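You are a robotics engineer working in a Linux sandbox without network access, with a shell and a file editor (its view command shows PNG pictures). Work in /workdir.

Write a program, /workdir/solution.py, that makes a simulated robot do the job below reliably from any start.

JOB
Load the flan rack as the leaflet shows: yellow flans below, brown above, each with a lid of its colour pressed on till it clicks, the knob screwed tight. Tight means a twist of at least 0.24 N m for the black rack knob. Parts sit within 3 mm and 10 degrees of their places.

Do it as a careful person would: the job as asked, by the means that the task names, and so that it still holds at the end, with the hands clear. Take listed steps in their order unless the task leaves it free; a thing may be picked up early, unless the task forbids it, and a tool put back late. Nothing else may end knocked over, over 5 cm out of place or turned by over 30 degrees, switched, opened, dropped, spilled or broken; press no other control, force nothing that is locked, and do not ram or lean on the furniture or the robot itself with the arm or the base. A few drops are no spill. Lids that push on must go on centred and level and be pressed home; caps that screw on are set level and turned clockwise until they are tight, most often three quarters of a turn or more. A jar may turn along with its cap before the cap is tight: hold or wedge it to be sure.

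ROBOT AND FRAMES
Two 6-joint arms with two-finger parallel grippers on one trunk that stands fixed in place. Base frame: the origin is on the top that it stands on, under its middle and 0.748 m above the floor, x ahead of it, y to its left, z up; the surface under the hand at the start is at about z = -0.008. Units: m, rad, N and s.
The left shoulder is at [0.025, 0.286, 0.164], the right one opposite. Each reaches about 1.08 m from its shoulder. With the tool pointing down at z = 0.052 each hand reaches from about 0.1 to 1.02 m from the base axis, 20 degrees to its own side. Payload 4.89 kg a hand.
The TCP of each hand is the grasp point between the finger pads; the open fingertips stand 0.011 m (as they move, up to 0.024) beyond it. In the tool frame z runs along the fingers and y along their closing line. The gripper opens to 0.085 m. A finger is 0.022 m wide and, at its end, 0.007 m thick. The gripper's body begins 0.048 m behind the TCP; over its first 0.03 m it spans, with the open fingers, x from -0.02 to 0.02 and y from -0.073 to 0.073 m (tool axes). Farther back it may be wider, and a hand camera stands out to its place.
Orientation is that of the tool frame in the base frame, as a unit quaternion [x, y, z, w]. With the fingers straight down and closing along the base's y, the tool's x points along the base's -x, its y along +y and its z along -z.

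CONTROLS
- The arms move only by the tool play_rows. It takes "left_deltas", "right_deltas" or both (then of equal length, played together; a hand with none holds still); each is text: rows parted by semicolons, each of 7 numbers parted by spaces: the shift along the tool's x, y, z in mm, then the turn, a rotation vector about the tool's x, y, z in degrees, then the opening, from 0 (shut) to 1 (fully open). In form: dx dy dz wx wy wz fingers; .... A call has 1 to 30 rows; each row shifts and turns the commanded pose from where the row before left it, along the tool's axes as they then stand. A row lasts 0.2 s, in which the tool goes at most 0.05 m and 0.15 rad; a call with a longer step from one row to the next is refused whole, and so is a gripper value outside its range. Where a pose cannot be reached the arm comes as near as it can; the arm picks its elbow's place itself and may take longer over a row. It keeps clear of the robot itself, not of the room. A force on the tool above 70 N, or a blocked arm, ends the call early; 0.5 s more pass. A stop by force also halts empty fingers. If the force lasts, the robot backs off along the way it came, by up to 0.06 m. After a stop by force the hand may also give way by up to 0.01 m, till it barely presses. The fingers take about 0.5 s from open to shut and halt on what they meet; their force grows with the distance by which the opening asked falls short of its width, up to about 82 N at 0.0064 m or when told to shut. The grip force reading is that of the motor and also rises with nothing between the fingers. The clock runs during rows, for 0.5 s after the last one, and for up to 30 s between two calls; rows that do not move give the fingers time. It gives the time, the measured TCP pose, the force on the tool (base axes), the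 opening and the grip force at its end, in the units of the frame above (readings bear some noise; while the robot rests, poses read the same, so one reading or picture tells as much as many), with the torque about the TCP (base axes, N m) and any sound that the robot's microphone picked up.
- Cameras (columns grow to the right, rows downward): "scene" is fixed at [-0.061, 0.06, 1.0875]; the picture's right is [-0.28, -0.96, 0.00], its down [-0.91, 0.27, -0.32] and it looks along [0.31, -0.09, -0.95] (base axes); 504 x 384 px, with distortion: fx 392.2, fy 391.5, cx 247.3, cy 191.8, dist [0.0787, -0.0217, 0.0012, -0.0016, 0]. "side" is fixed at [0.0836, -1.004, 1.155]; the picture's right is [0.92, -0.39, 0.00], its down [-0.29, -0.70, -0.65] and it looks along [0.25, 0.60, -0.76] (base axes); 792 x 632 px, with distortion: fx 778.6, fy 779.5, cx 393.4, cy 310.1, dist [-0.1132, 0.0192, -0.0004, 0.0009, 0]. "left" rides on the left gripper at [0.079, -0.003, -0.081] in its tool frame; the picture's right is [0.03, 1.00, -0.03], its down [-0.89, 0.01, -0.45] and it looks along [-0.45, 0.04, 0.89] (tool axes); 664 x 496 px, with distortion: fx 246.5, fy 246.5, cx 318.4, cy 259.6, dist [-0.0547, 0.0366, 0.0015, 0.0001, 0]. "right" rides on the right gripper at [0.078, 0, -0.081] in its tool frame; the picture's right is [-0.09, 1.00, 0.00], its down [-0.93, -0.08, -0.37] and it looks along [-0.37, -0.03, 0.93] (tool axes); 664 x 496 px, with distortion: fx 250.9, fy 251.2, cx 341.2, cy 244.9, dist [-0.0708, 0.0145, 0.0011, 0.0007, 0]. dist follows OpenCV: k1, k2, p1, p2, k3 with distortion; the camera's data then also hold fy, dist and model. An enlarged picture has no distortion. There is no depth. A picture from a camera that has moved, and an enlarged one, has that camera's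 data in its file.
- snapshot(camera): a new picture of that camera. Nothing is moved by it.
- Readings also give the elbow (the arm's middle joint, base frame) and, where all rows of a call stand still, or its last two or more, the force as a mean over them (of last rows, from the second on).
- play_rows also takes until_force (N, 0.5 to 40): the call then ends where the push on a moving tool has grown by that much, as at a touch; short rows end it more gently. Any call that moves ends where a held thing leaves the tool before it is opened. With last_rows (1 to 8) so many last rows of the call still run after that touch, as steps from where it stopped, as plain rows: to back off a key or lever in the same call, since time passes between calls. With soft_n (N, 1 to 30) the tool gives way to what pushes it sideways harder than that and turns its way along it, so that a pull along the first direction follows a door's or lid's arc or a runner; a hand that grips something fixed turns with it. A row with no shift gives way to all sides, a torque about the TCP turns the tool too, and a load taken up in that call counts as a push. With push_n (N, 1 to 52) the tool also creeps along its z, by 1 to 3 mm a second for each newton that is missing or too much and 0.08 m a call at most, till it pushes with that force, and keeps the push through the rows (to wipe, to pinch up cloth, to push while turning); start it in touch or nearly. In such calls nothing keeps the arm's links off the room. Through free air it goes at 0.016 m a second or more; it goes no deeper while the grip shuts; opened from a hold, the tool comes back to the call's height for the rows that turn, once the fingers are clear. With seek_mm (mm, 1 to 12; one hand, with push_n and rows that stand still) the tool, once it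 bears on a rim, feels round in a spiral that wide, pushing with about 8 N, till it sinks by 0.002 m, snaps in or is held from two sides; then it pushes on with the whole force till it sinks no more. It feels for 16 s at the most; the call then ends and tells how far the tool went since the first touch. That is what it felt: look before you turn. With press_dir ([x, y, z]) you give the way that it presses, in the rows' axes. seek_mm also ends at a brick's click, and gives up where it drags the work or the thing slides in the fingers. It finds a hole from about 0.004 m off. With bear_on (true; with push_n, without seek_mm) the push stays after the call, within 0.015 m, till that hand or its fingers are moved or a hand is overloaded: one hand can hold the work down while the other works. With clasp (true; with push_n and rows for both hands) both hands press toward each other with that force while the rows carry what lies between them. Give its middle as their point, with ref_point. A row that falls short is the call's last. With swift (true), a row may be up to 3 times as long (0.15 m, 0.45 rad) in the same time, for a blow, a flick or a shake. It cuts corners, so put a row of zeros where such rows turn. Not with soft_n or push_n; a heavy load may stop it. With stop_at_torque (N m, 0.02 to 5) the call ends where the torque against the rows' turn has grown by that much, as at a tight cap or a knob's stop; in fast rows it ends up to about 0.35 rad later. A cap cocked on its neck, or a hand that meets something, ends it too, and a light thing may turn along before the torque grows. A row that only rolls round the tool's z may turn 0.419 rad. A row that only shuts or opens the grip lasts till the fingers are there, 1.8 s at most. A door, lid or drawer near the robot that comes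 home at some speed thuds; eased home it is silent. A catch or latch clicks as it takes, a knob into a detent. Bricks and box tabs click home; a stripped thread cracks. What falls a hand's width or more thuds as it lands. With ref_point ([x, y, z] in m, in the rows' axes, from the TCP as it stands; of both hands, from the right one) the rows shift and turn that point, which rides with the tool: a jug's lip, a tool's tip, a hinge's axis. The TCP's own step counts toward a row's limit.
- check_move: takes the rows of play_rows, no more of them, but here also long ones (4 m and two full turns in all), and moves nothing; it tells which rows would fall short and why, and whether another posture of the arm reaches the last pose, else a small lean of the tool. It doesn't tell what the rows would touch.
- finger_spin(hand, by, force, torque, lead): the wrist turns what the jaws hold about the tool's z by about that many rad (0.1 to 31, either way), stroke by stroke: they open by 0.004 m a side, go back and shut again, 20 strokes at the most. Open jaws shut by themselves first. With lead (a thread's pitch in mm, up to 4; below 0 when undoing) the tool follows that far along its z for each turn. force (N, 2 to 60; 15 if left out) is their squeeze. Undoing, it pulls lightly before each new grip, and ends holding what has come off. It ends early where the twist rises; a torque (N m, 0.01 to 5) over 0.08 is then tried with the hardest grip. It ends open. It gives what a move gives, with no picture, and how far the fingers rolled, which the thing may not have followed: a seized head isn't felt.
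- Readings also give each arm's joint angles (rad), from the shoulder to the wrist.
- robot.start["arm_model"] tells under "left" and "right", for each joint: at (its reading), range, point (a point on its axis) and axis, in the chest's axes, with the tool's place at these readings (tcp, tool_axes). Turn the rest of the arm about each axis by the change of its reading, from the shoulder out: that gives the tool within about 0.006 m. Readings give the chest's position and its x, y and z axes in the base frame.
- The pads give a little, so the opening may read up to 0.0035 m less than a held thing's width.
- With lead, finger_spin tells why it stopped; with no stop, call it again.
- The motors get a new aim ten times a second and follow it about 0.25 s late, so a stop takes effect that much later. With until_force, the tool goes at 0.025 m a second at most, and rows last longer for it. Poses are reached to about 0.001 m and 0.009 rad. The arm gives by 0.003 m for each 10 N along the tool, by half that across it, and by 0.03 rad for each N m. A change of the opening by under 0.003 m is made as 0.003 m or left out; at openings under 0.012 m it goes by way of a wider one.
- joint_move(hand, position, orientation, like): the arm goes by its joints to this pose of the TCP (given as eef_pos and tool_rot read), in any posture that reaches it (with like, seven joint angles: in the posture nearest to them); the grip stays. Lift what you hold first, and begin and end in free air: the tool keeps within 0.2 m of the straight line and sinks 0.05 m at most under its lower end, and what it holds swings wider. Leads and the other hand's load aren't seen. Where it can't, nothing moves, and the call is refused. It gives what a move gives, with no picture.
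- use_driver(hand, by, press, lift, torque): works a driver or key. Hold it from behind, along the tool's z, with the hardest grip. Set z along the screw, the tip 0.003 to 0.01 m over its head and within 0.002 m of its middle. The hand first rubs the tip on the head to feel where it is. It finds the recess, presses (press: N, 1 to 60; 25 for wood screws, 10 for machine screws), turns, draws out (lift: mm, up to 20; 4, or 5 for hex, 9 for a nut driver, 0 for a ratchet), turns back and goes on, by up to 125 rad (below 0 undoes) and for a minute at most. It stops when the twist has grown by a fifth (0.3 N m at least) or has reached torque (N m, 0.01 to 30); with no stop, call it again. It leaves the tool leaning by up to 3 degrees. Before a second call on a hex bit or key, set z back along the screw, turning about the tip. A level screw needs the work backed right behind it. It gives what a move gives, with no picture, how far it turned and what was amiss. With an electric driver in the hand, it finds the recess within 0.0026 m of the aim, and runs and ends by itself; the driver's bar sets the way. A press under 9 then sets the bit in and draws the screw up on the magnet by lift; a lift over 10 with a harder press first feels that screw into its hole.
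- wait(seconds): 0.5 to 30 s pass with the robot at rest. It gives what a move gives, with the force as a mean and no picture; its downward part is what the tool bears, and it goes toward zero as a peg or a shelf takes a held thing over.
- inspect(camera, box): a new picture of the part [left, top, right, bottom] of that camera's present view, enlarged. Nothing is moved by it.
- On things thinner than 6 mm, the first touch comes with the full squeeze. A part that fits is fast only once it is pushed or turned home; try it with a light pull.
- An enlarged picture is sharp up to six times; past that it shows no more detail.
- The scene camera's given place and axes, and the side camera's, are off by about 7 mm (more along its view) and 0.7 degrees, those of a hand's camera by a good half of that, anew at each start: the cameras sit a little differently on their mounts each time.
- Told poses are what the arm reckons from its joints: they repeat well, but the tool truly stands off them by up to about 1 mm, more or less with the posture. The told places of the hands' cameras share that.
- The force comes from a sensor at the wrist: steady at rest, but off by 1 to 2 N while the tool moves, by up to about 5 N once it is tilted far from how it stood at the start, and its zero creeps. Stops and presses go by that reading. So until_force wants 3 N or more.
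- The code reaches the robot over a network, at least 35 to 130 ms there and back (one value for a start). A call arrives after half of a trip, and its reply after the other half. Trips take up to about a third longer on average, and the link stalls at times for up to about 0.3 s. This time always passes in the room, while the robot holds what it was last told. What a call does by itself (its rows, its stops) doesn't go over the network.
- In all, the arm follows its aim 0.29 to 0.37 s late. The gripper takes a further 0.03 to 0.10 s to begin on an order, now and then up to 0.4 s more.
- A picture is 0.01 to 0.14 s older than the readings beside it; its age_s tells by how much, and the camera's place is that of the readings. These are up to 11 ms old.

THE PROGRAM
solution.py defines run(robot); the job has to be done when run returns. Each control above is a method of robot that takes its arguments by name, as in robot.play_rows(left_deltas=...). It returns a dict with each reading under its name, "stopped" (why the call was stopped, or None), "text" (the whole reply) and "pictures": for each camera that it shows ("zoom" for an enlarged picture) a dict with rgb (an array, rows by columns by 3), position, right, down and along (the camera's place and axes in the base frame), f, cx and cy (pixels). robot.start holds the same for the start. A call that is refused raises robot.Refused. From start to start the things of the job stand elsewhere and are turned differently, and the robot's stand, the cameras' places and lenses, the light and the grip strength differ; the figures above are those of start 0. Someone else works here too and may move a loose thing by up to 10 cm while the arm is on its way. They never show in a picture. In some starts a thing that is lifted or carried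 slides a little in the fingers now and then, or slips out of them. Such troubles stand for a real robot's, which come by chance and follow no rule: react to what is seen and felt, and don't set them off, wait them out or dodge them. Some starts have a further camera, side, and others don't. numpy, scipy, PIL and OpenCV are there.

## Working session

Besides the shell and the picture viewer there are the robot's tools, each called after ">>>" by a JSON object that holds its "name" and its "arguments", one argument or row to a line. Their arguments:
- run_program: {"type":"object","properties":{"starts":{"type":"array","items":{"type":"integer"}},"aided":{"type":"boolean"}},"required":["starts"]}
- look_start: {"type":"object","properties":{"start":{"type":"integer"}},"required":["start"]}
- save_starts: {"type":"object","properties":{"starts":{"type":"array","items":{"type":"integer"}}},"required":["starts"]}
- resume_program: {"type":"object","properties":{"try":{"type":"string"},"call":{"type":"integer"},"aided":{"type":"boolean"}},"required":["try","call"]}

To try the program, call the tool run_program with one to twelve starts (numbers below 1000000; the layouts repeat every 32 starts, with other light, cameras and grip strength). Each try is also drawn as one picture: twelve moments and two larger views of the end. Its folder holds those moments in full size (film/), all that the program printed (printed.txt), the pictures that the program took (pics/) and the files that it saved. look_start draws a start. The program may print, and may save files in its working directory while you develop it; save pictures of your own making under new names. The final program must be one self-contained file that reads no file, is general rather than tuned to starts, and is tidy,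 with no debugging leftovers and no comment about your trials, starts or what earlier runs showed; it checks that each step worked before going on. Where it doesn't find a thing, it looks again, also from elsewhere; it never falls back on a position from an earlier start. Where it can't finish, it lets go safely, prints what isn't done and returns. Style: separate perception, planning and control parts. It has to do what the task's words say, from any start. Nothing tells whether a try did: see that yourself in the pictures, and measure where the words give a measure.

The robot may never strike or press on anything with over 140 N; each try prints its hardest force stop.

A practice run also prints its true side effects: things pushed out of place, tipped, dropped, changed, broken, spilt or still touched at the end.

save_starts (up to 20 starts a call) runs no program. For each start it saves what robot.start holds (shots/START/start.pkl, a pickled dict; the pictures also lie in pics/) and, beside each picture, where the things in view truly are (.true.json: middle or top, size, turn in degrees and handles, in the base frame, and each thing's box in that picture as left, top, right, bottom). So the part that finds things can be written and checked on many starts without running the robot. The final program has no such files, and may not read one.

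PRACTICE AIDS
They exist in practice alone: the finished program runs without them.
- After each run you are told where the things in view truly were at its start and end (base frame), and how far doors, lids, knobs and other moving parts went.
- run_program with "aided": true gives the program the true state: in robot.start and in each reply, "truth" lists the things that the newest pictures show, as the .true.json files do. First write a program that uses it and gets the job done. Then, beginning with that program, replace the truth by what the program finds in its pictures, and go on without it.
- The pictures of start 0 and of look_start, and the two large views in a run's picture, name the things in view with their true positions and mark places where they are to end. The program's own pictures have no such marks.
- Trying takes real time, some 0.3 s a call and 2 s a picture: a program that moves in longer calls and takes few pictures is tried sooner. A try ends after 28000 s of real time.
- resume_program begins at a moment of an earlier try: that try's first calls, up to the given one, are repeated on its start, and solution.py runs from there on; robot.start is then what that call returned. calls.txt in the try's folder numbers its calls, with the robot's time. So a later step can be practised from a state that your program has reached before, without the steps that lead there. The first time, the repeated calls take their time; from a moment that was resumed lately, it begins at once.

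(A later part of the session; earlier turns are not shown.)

```bash
cd /workdir; cat src/e_job.py
```

```text
# ======================================================================================
# The job: the leaflet's steps, each checked before the next
# ======================================================================================

LEAFLET = [("tier", "", 1), ("flan", "yellow", 3), ("lid", "yellow", 3),
           ("tier", "", 2), ("flan", "brown", 3), ("lid", "brown", 3), ("guard", "", 1), ("knob", "", 1)]

# The right camera's place and the hand's yaw and tilt for looking round; the left arm mirrors them.
SURVEY = [(0.33, -0.30, 0.40, 0, 10), (0.40, -0.32, 0.38, 90, 20), (0.42, -0.20, 0.36, 165, 10),
          (0.22, -0.13, 0.31, 20, -10), (0.34, -0.04, 0.36, -80, 20)]
SECOND_LOOK = np.array([0.0, 0.04, -0.03])

LID_PRESSES = (20, 32, 42, 52)
PROBING_SPREAD = 1.3 * MM
KNOB_SQUEEZES = np.array([4.2, 7.0]) * MM
HOLDING_FORCE, ARM_GIVE = 30, 0.3 * MM
TIGHT_TWIST, THREAD_DRAG, AMPLE_TWIST = 0.24, 0.1, 0.47
MOST_SETBACKS, MOST_IN_A_ROW = 20, 5


class Job:
    def __init__(self, robot):
        self.robot, self.scene = robot, Scene()
        self.arms = {side: Arm(robot, side) for side in MIRROR}
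        self.planner = Planner(self.scene)
        self.calibrated, self.vain_surveys = False, 0

    def run(self):
        progress = []
        while len(progress) < MOST_SETBACKS and progress.count(len(self.scene.rack)) < MOST_IN_A_ROW:
            try:
                for arm in self.arms.values():
                    self.put_aside(arm)
                self.survey()
                self.assemble()
                break
            except (Setback, self.robot.Refused) as trouble:
                print(f"Setback: {trouble}")
                progress.append(len(self.scene.rack))
        self.withdraw()
        undone = [f"{colour} {kind} not on the rack".strip() for kind, colour in self.steps_left()]
        undone += [f"{thing} not fastened" for thing in self.unfastened()]
        print("Not done: " + "; ".join(undone) if undone else "The rack is loaded and the knob is tight.")

    def steps_left(self):
        return [(kind, colour) for kind, colour, count in LEAFLET if len(self.scene.on_rack(kind, colour)) < count]

    def unfastened(self):
        return [thing for thing in self.scene.rack if thing.kind in ("lid", "knob") and not thing.fastened]

    def assemble(self):
        self.fasten()
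        while self.steps_left():
            arm = self.fetch(*self.steps_left()[0])
            self.put_on_rack(arm)
            self.fasten(arm)

    def fasten(self, arm=None):
        for thing in self.unfastened():
            (self.press_lid if thing.kind == "lid" else self.screw_knob)(arm or self.arms["right"], thing)
            thing.fastened = True

    # ---- moving about

    def travel(self, arm, goal, opening=None, then=()):
        """Takes a hand to a pose in free air, from which the further poses must be in reach too."""
        opening = arm.opening if opening is None else opening
        path = Room(self.scene, arm.side).route(arm.aim, goal, max(opening, arm.width), arm.load)
        if not path or not arm.can_follow([*path, *then]):
            self.planner.failed += then
            raise Setback(f"the {arm.side} arm finds no clear way")
        arm.opening = opening
        if arm.follow(path) or not arm.pose.near(goal, 5 * MM, 3 * DEG):
            raise Setback(f"the {arm.side} arm was held up on its way")

    def park(self, arm):
        if not arm.pose.near(parking_pose(arm.side), 10 * MM, 5 * DEG):
            self.travel(arm, parking_pose(arm.side))

    def make_way(self, arm):
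        for other in self.arms.values():
            if other is not arm:
                self.park(other)

    def withdraw(self):
        for step, arm in product((self.put_aside, self.set_down, self.park), self.arms.values()):
            try:
                step(arm)
            except (Setback, self.robot.Refused) as trouble:
                print(f"While withdrawing: {trouble}")

    # ---- looking round

    def survey(self):
        if not self.scene.walls:
            for arm in self.arms.values():
                arm.go(arm.aim.shifted([min(PARKING[0] - arm.aim.p[0], 0), 0, 0]))
        views = {side: self.look_round(arm) for side, arm in self.arms.items()}
        self.vain_surveys += 1
        if not self.calibrated:
            found = {side: calibrate(views[side], np.array([0.33, -0.14, 0]) * MIRROR[side]) for side in views}
            self.scene.table, self.calibrated = np.mean([table for _, table in found.values()]), True
            for side, (error, table) in found.items():
                arm = self.arms[side]
                arm.mount_error = error.shifted(arm.mount.R[2] * (table - self.scene.table))
        views = [view.remounted(self.arms[side].mount_error) for side in views for view in views[side]]
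        self.scene.loose = []
        self.scene.find_fixtures(views)
        self.scene.find_rack(views)
        close_views = self.look_at_rack(self.arms["left"])
        self.scene.measure_rack(close_views)
        self.scene.find_parts(views)
        for kind, colour in self.steps_left()[:1]:
            self.scene.find_overturned(views, kind)
            self.scene.find_in_seats(close_views, kind, colour)

    def look_round(self, arm):
        """Views of this arm's half of the table; after a survey that led to nothing, from elsewhere."""
        self.make_way(arm)
        views = []
        for *place, yaw, tilt in SURVEY:
            eye = (place + SECOND_LOOK * (self.vain_surveys % 2)) * MIRROR[arm.side]
            rotation = hand_rotation(yaw * DEG * MIRROR[arm.side][1], tilt * DEG)
            self.travel(arm, Pose(eye - rotation @ arm.mount.p, rotation), FULL_OPENING)
            views.append(arm.look())
        return views

    def look_at_rack(self, arm):
        self.make_way(arm)
        views = []
        for pose in self.planner.viewpoints(arm.side, arm.mount):
            self.travel(arm, pose, FULL_OPENING)
            views.append(arm.look(*self.scene.rack))
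        return views

    # ---- taking and placing parts

    def fetch(self, kind, colour):
        """Takes a part into a hand and returns that arm; an overturned one is stood up a quarter turn at a time."""
        for _ in range(6):
            arm, thing = self.choose(kind, colour)
            self.pick(arm, thing)
            if not thing.overturned:
                return arm
            self.put_aside(arm)
            if kind == "lid":
                self.survey()
        raise Setback(f"the {thing} cannot be stood up")

    def choose(self, kind, colour):
        """The arm and the part to take next: one astray on the rack, else an awkward one while many seats are open."""
        options = []
        for thing in self.scene.loose:
            arms = [arm for arm in self.arms.values()
                    if (thing.kind, thing.colour) == (kind, colour) and (thing.pose.p * MIRROR[arm.side])[1] < 0.12]
            grasps = [(grasp, arm) for arm in arms if (grasp := self.planner.grasping(arm.side, thing, arm.aim))]
            if grasps:
                grasp, arm = min(grasps, key=lambda option: option[0].cost)
                astray = self.scene.from_post(thing.centre) < self.scene.foot.radius
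                options.append((grasp.cost + 12 * grasp.hand.lean - 100 * astray, arm, thing))
        if not options:
            raise Setback(f"no {colour} {kind} is in sight and in reach".replace("  ", " "))
        return min(options, key=lambda option: option[0])[1:]

    def close_in(self, arm, thing):
        """Brings the hand before the thing, planning anew while that turns out to lie elsewhere.

        Returns the approach, the hand's pose in the thing's frame, and the last view.
        """
        view = None
        for allowance in (1, 2, 4, 6):
            expected, grasp = thing.pose, self.planner.grasping(arm.side, thing, arm.aim)
            if not grasp:
                break
            if not (view and grasp.lookout.near(arm.aim, 8 * MM, 12 * DEG)):
                self.travel(arm, grasp.lookout, grasp.opening, [grasp.hand])
                self.scene.check_around(thing.pose.p, arm.look())
                view = arm.look(thing)
                self.scene.follow(thing, view)
            if thing.pose.near(expected, allowance * MM, 2 * allowance * DEG) and grasp.clearance > -1.5 * MM:
                return grasp, expected.inverse() @ grasp.hand, view
        raise Setback(f"the fingers have no room round the {thing}")

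    def pick(self, arm, thing):
        self.make_way(arm)
        grasp, hold, view = self.close_in(arm, thing)
        arm.opening = grasp.opening
        arm.go(grasp.entry)
        if arm.go(grasp.hand, 5 * MM, until_force=5):
            self.give_up(arm, grasp, f"the fingers met something on the way to the {thing}")
        self.scene.follow(thing, arm.look(thing), earlier=[view])
        if not arm.pose.near(thing.pose @ hold, 12 * MM, 20 * DEG):
            self.give_up(arm, grasp, f"the {thing} does not lie between the fingers")
        if not arm.pose.near(thing.pose @ hold, 1.5 * MM, 3 * DEG):
            arm.go(thing.pose @ hold, 2 * MM, until_force=5)
        handling = HANDLING[thing.kind]
        width = handling.width * thing.scale * MM
        arm.set_opening(width - handling.squeeze * MM)
        if abs(arm.width - width) > 2 * MM:
            arm.set_opening(grasp.opening)
            self.give_up(arm, grasp, f"the jaws did not close on the {thing} alone")
        self.scene.loose.remove(thing)
        arm.load, self.vain_surveys = thing.at(arm.pose.inverse() @ thing.pose), 0
        arm.go(arm.aim.raised(15 * MM), 8 * MM)

    def give_up(self, arm, approach, reason):
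        self.planner.failed.append(approach.hand)
        arm.go(approach.lookout)
        raise Setback(reason)

    def line_up(self, arm):
        """Brings the load over its seat and sees how it lies in the hand and where the seat is."""
        scene, seen = self.scene, False
        for _ in range(4):
            place = self.planner.placing(Room(scene, arm.side), arm.load, seats(scene, arm.load), arm.aim)
            if not place:
                break
            if seen and place.lookout.near(arm.aim, 10 * MM, 12 * DEG):
                return place
            self.travel(arm, place.lookout, then=[place.hand])
            thing = arm.load.at(arm.pose @ arm.load.pose)
            seat = (place.hand @ arm.load.pose).p
            support = min(scene.rack, key=lambda other: other.distances([seat - UP * 3 * MM])[0])
            view, seen = arm.look(thing, support, scene.rack[-1]), True
            thing = locate_held(thing, view, scene.rack)
            arm.load.pose = arm.pose.inverse() @ thing.pose
            if thing.score < scene.LEAST_SCORE:
                raise Setback(f"the {thing} has shifted in the fingers")
            scene.follow_rack([view], [thing])
            if thing.kind == "lid":
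                scene.follow_flan(support, view, [thing])
        raise Setback(f"the {arm.load} cannot go onto the rack as it is held")

    def lower(self, arm, place):
        """Lowers the load till it bears; returns how far it stands over its seat."""
        touch = HANDLING[arm.load.kind].touch
        arm.go(arm.aim.raised(place.hand.p[2] - 5 * MM - arm.aim.p[2]), touch * MM / 2, until_force=touch, soft_n=max(touch / 5, 1))
        return arm.pose.p[2] - place.hand.p[2]

    def set_in(self, arm, place, allowance):
        """Lowers the load into its seat, else a little to each side in turn; tells whether it went in."""
        if arm.go(place.entry, until_force=8):
            return False
        offsets = list(heading(np.array([*THIRDS, *THIRDS + 60 * DEG])) * (PROBING_SPREAD + allowance))
        while self.lower(arm, place) > HANDLING[arm.load.kind].tolerance * MM + allowance and not arm.clicked:
            if not offsets:
                return False
            lifted = arm.aim.raised(3 * MM)
            beside = place.hand.shifted(offsets.pop()).raised(lifted.p[2] - place.hand.p[2])
            arm.follow([lifted, lifted, beside, beside])
        if arm.load.kind == "guard":
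            self.straighten_guard(arm, place)
        return arm.load.kind != "knob" or self.start_thread(arm)

    def straighten_guard(self, arm, place):
        """The guard may have turned in the fingers, and the round stud does not set it right."""
        seat, guard = place.hand @ arm.load.pose, arm.load.at(arm.pose @ arm.load.pose)
        guard = locate(guard, seat.p[2:], [arm.look(guard)], self.scene.rack)
        twist = wrap(seat.yaw - guard.pose.yaw, guard.shape.period)
        if guard.score > self.scene.LEAST_SCORE and abs(twist) > 2 * DEG:
            arm.load.pose = arm.pose.inverse() @ guard.pose
            lifted = arm.aim.raised(3 * MM)
            arm.follow([lifted, *between(lifted, lifted.turned(UP * twist, seat.p))], soft_n=1)
            self.lower(arm, place)

    def put_on_rack(self, arm):
        arm.clicked = False
        for allowance in (0, 0.7 * MM, 1.5 * MM):
            place = self.line_up(arm)
            if self.set_in(arm, place, allowance):
                break
            arm.go(arm.aim.raised(max(place.entry.p[2] - arm.aim.p[2], 10 * MM)), 5 * MM, soft_n=2)
        else:
            self.planner.failed.append(place.hand)
            raise Setback(f"the {arm.load} does not go into its seat")
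        thing = arm.release(place.opening)
        thing.fastened = thing.kind == "lid" and arm.clicked
        self.scene.loose.append(thing)
        arm.go(arm.aim.raised(50 * MM))
        if not thing.fastened:
            view = arm.look(thing, *self.scene.rack[-2:])
            self.scene.follow_rack([view], [thing])
            self.scene.follow(thing, view)
        if not self.scene.adopt(thing):
            raise Setback(f"the {thing} does not sit in its seat")

    def put_aside(self, arm):
        """Sets down in a free spot whatever the hand holds."""
        if arm.load:
            place = self.planner.setting_aside(arm.side, arm.load, arm.aim)
            if not place:
                raise Setback(f"there is no room to put the {arm.load} down")
            self.travel(arm, place.entry.raised(20 * MM), then=[place.hand])
            self.set_down(arm, arm.aim.p[2] - place.hand.p[2] + 4 * MM)

    def set_down(self, arm, at_most=np.inf):
        """Lowers whatever the hand holds till it bears, and lets go."""
        if arm.load:
            drop = min(arm.load.at(arm.aim @ arm.load.pose).bottom - self.scene.table + 10 * MM, at_most)
            arm.go(arm.aim.raised(-drop), 2 * MM, until_force=HANDLING[arm.load.kind].touch)
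            self.scene.loose.append(arm.release(arm.width + 12 * MM))

    # ---- fastening

    def press_lid(self, arm, lid):
        """Presses the lid's middle with the shut fingers, harder each time, till it has clicked."""
        self.make_way(arm)
        arm.clicked = False
        hand = self.planner.pressing(arm.side, lid, arm.aim)
        self.travel(arm, hand.raised(20 * MM), 0, [hand])
        arm.go(hand.raised(-5 * MM), 3 * MM, until_force=4)
        for force in LID_PRESSES:
            if not arm.clicked:
                arm.follow([arm.aim] * 12, push_n=force)
        arm.go(arm.aim.raised(40 * MM))
        if not arm.clicked:
            self.scene.rack.remove(lid)
            self.scene.loose.append(lid)
            self.pick(arm, lid)
            raise Setback(f"the {lid} did not click")

    def turn_knob(self, arm, angle, step, **options):
        return arm.follow([arm.aim @ Pose.upright((0, 0, 0), a) for a in np.arange(step, angle + step / 2, step)], **options)

    def start_thread(self, arm):
        """Gives the held knob a first turn, and tries with a light pull that the thread has taken it."""
        self.turn_knob(arm, np.clip(2.8 - arm.roll, 8 * DEG, np.pi), 8 * DEG, push_n=4, soft_n=2)
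        arm.aim = arm.pose
        arm.go(arm.aim.raised(3.5 * MM), 1 * MM)
        pulled = arm.force[2]
        arm.go(arm.aim.raised(-2 * MM), 1 * MM)
        return arm.force[2] - pulled > 2

    def screw_knob(self, arm, knob):
        guard, = self.scene.on_rack("guard")
        for _ in range(5):
            self.make_way(arm)
            self.reach_knob(arm, knob, bearing(knob.pose.p - SHOULDER * MIRROR[arm.side]))
            stopped = arm.spin(by=31, force=15, torque=0.05, lead=1.25)
            arm.go(arm.aim.raised(40 * MM))
            view = arm.look(knob, guard)
            self.scene.follow_rack([view])
            self.scene.follow_knob(knob, view)
            if stopped and knob.pose.p[2] < guard.top[2] + 2.5 * MM and self.tighten(knob):
                return
        raise Setback("the knob does not get tight")

    def reach_knob(self, arm, knob, yaw):
        hand = Pose(knob.pose.p + UP * 35 * MM, hand_rotation(yaw))
        self.travel(arm, hand.raised(40 * MM), 50 * MM, [hand])
        if arm.go(hand, 5 * MM, until_force=5):
            arm.go(hand.raised(40 * MM))
            raise Setback("the fingers met something on the way to the knob")

    def tighten(self, knob):
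        """One hand holds the foot down while the other turns the seated knob; tells whether it is tight."""
        holds = [(hold, holder, arm) for holder, arm in permutations(self.arms.values())
                 if (hold := self.planner.holding(holder.side, holder.aim))]
        if not holds:
            raise Setback("neither hand has room to hold the foot down")
        hold, holder, arm = min(holds, key=lambda option: option[0].cost)
        self.hold_foot(holder, hold)
        try:
            twist = 0.0
            for squeeze in KNOB_SQUEEZES:
                if twist < AMPLE_TWIST:
                    self.reach_knob(arm, knob, bearing(hold.hand.p - knob.pose.p) + 15 * DEG)
                    twist = max(twist, self.twist_knob(arm, knob, squeeze))
            return twist > TIGHT_TWIST + THREAD_DRAG
        finally:
            holder.go(hold.entry.raised(HOLDING_FORCE * ARM_GIVE))
            holder.go(hold.lookout)

    def hold_foot(self, arm, hold):
        self.make_way(arm)
        self.travel(arm, hold.lookout, hold.opening, [hold.hand])
        if arm.go(hold.entry, 5 * MM, until_force=5) or not arm.go(hold.hand.raised(-5 * MM), 2 * MM, until_force=4):
            self.give_up(arm, hold, "the fingers did not come to bear on the foot")
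        arm.follow([arm.aim] * 12, push_n=HOLDING_FORCE, press_dir=(-UP @ arm.aim.R).tolist(), bear_on=True)

    def twist_knob(self, arm, knob, squeeze):
        """Turns the knob in short steps till the twist is ample or no longer rises; returns the twist it held."""
        arm.set_opening(HANDLING["knob"].width * knob.scale * MM - squeeze)
        twists = [0.0] * 3
        for _ in range(14):
            self.turn_knob(arm, 4 * DEG, 4 * DEG / 3)
            twists.append(arm.torque[2])
            if min(twists[-2:]) > AMPLE_TWIST or max(twists[:-3]) > max(*twists[-3:], TIGHT_TWIST):
                break
        arm.set_opening(50 * MM)
        arm.go(arm.aim.raised(40 * MM))
        return sorted(twists)[-2]


def run(robot):
    Job(robot).run()
```

```bash
cd /workdir; sed -n 85,175p runs/036_start26/dev.txt | cut -c1-220; ls runs/036_start26 runs/036_start26/film
```

```text
    grasp brown lid right (249.1 -156.3 24.8 y30.0 t0.0) op 65 cl 4.4 cost 15.7
    grasp brown lid right (259.6 -235.1 27.0 y40.0 t15.0) op 65 cl 5.2 cost 17.3
    grasp brown lid right (339.8 -243.0 24.8 y110.0 t0.0) op 65 cl 7.3 cost 15.5
== PICK brown lid right (258.1 -236.4 1.7 y-0.0 l0.0) cpu 40
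    grasp brown lid right (259.6 -235.1 27.0 y40.0 t15.0) op 65 cl 5.2 cost 17.3
#72 t158  right=18 (272.8 -224.1 89.7 y40.0 t14.9) F [ 0.7 -0.6  1.2] T [ 0.08  0.07 -0.02] w64.8 g0  
#73 pic 20 right f221
#74 pic 21 right f1035
    locate brown lid (258.1 -236.4 1.7 y-0.0 l0.0) moved [0.07 0.04 0.  ] dyaw 0.0 score 0.85 sc 0.962
#75 t160  right=2 (272.8 -224.1 89.7 y40.0 t14.9) F [ 0.3 -0.4  1.1] T [0.06 0.02 0.  ] w64.8 g0  
#76 t163  right=15 until_force=5 (259.7 -234.8 27.6 y40.0 t14.9) F [ 1.  -0.3  0.7] T [ 0.04  0.15 -0.01] w64.8 g0  
#77 pic 22 right f825
    locate brown lid (257.7 -236.2 1.7 y-0.0 l0.0) moved [-0.43  0.18  0.  ] dyaw 0.0 score 0.82 sc 0.963
#78 t165  right=1 (259.7 -234.8 27.7 y40.0 t14.9) F [ 0.9 -0.2  0.6] T [ 0.03  0.13 -0.01] w52.7 g26  
#79 t166  right=3 (260.1 -235.1 42.4 y40.0 t14.9) F [ 0.7 -0.3 -0.2] T [ 0.02  0.09 -0.03] w52.7 g26  
#81 t179  right=20 (143.7 -20.1 114.4 y0.0 t88.1) F [3.3 1.9 7.7] T [-0.12 -1.03  0.39] w48.8 g0 STOP<row 20 (right hand): the held thing left the tool; the commanded pose is now the measured one> heard: thud
PRINT drop failed the brown lid slipped out of the fingers
#83 t183  right=16 (396.4 -300.7 305.4 y-0.1 t10.1) F [ 0.6 -0.7  0.8] T [ 0.06  0.11 -0.01] w84.8 g0  
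#84 pic 23 right f221
#86 t188  right=18 (400.2 -270.9 275.6 y89.8 t19.9) F [ 0.  -1.6  0.6] T [0.25 0.02 0.01] w84.8 g0  
#87 pic 24 right f221
#89 t192  right=16 (355.4 -182.4 265.5 y164.9 t10.2) F [-0.1 -1.9 -0.2] T [ 0.29 -0.03  0.05] w84.8 g0  
#90 pic 25 right f221
#92 t198  right=26 (310.4 -98.5 243.4 y20.2 t-10.0) F [ 0.1 -1.3 -0.5] T [ 0.2  -0.01  0.04] w84.8 g0  
#93 pic 26 right f221
#95 t204  right=22 (347.3 -89.0 254.9 y-80.0 t19.8) F [ 0.4 -0.3  1.5] T [-0.06  0.03  0.06] w84.8 g0  
#96 pic 27 right f221
#98 t208  right=18 (369.4 -380.0 279.9 y-0.1 t0.1) F [ 0.1 -0.2 -0.3] T [0.04 0.03 0.01] w84.8 g0  
#100 t210  left=7 (392.5 303.6 304.1 y-0.0 t10.0) F [ 0.2 -0.3  0.5] T [ 0.05  0.04 -0.01] w85.3 g0  
#101 pic 28 left f269
#103 t215  left=18 (404.2 276.5 275.1 y-89.8 t20.0) F [-0.4 -0.4  0.8] T [ 0.02 -0.06 -0.05] w85.3 g0  
#104 pic 29 left f269
#106 t219  left=16 (361.8 181.3 264.4 y-165.1 t9.9) F [-0.2 -0.6  0. ] T [ 0.08 -0.04  0.02] w85.3 g0  
#107 pic 30 left f269
#109 t225  left=26 (306.3 102.6 241.1 y-20.1 t-9.9) F [-0.2 -0.5 -0.4] T [ 0.07 -0.03  0.04] w85.3 g0  
#110 pic 31 left f269
#112 t230  left=22 (344.1 83.9 255.1 y79.9 t20.0) F [-0.2 -0.5 -1. ] T [0.01 0.   0.03] w85.3 g0  
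#113 pic 32 left f269
  RACK (313.0 53.7 -4.3 y-8.1 l0.0) 0.64
#115 t236  left=13 (309.6 35.9 260.6 y60.1 t-20.2) F [-0.3  0.4  1.1] T [-0.08 -0.04 -0.06] w85.3 g0  
#116 pic 33 left f744
#118 t240  left=12 (297.6 46.3 260.4 y5.8 t-20.3) F [-0.1 -0.6  0.1] T [ 0.08 -0.04  0.05] w85.3 g0  
#119 pic 34 left f751
#121 t243  left=12 (297.6 61.9 260.8 y-47.7 t-20.1) F [-0.2 -0.3 -0.9] T [ 0.01 -0.07  0.07] w85.3 g0  
#122 pic 35 left f753
#124 t246  left=12 (310.2 71.3 260.6 y-101.8 t-19.8) F [-0.3 -0.8 -1. ] T [ 0.05 -0.02  0.05] w85.3 g0  
#125 pic 36 left f755
#127 t249  left=12 (325.7 65.8 260.3 y-156.1 t-20.1) F [-0.3 -1.2  0.3] T [ 0.17 -0.02 -0.04] w85.3 g0  
#128 pic 37 left f751
    rack (312.8 54.0 -4.3 y-7.9 l0.0) 0.57
  POST (312.8 54.0 -4.3 y-7.9 l0.0) 0.962 0.56
  STOCK table -4.3 scale 0.962 trays 2 wall (678.7 25.5 -4.3 y-0.8 l0.0)
      R foot (312.8 54.0 -4.3 y-7.9 l0.0) 0.56
      R post (312.8 54.0 -4.3 y-7.9 l0.0) 0.56
      R tier (312.8 54.0 6.9 y111.9 l0.0) 0.64
        guard (448.7 113.0 -4.3 y26.6 l0.0) 0.66
        tier (539.8 342.2 -4.3 y49.5 l0.0) 0.65
        yellow lid (359.8 -320.6 1.7 y0.0 l0.0) 0.62
        brown lid (249.1 -156.3 1.7 y0.0 l0.0) 0.69
        yellow lid (365.4 -118.7 1.7 y-0.0 l0.0) 0.56
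        brown lid (339.7 -243.0 1.7 y0.0 l0.0) 0.64
        yellow lid (175.8 -321.8 -4.3 y0.0 l0.0) 0.67
        brown flan (368.8 335.9 1.7 y-0.0 l0.0) 0.73
        brown flan (270.8 195.8 1.7 y-0.0 l0.0) 0.76
        yellow flan (268.6 266.2 1.7 y-0.0 l0.0) 0.73
        brown flan (366.3 270.2 1.7 y0.0 l0.0) 0.74
        yellow flan (348.4 182.1 1.7 y-0.0 l0.0) 0.73
        yellow flan (246.6 385.3 1.7 y-0.0 l0.0) 0.75
        brown lid (70.4 -20.8 -4.3 y-0.0 l0.0) 0.70
        knob (412.9 -30.0 -4.3 y0.0 l0.0) 0.80
    grasp brown lid right (76.5 -20.8 21.1 y-0.0 t40.0) op 65 cl 7.0 cost 19.7
    grasp brown lid left (75.7 -23.8 21.1 y-30.0 t40.0) op 65 cl 8.1 cost 20.1
== PICK brown lid right (70.4 -20.8 -4.3 y-0.0 l0.0) cpu 71
#130 t274  left=27 (370.6 380.6 280.2 y0.1 t0.2) F [ 0.1 -0.4 -0.1] T [0.05 0.01 0.  ] w85.3 g0  
    grasp brown lid right (76.5 -20.8 21.1 y-0.0 t40.0) op 65 cl 7.0 cost 19.7
#132 t279  right=18 (117.5 -20.7 70.8 y-0.0 t40.0) F [1.3 0.9 3.2] T [-0.15 -0.1   0.12] w64.8 g0  
#133 pic 38 right f221
#134 pic 39 right f1044
    locate brown lid (70.3 -20.8 -4.3 y-0.0 l0.0) moved [-0.12 -0.02  0.  ] dyaw 0.0 score 0.81 sc 0.962
#135 t280  right=2 (118.6 -20.8 70.7 y-0.0 t40.0) F [0.9 0.3 3.1] T [-0.1  -0.14  0.09] w64.8 g0  
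#136 t284  right=15 until_force=5 (76.8 -20.6 21.6 y-0.0 t40.0) F [2.  1.2 3.1] T [-0.18 -0.02  0.17] w64.8 g0  
#137 pic 40 right f798
    locate brown lid (70.3 -20.9 -4.3 y-0.0 l0.0) moved [-0.05 -0.07  0.  ] dyaw 0.0 score 0.34 sc 0.963
    overturned brown lid c(68.1 -22.4 1.6) az-49 l177 b-5.4 s0.22 moved [-2.18 -1.5   0.33]
PRINT Setback the brown lid is not where it was
#139 t290  right=23 (396.7 -260.8 274.3 y0.0 t10.0) F [ 1.2 -0.2 -0.1] T [0.03 0.18 0.03] w84.8 g0  
#140 pic 41 right f221
#142 t295  right=18 (401.0 -230.9 244.6 y89.9 t19.9) F [-0.5 -1.3 -0.3] T [ 0.15 -0.05  0.02] w84.8 g0  
#143 pic 42 right f221
#145 t299  right=16 (355.9 -141.6 235.7 y165.1 t9.9) F [ 0.2 -1.4 -0.4] T [0.19 0.02 0.05] w84.8 g0  
#146 pic 43 right f221
runs/036_start26:
calls.txt
dev.txt
film
film.png
pics
pics.pkl
printed.txt
solution.py

runs/036_start26/film:
00_0s.png
01_31s.png
02_58s.png
03_116s.png
04_154s.png
05_198s.png
06_267s.png
07_332s.png
08_421s.png
09_601s.png
10_763s.png
11_931s.png
```

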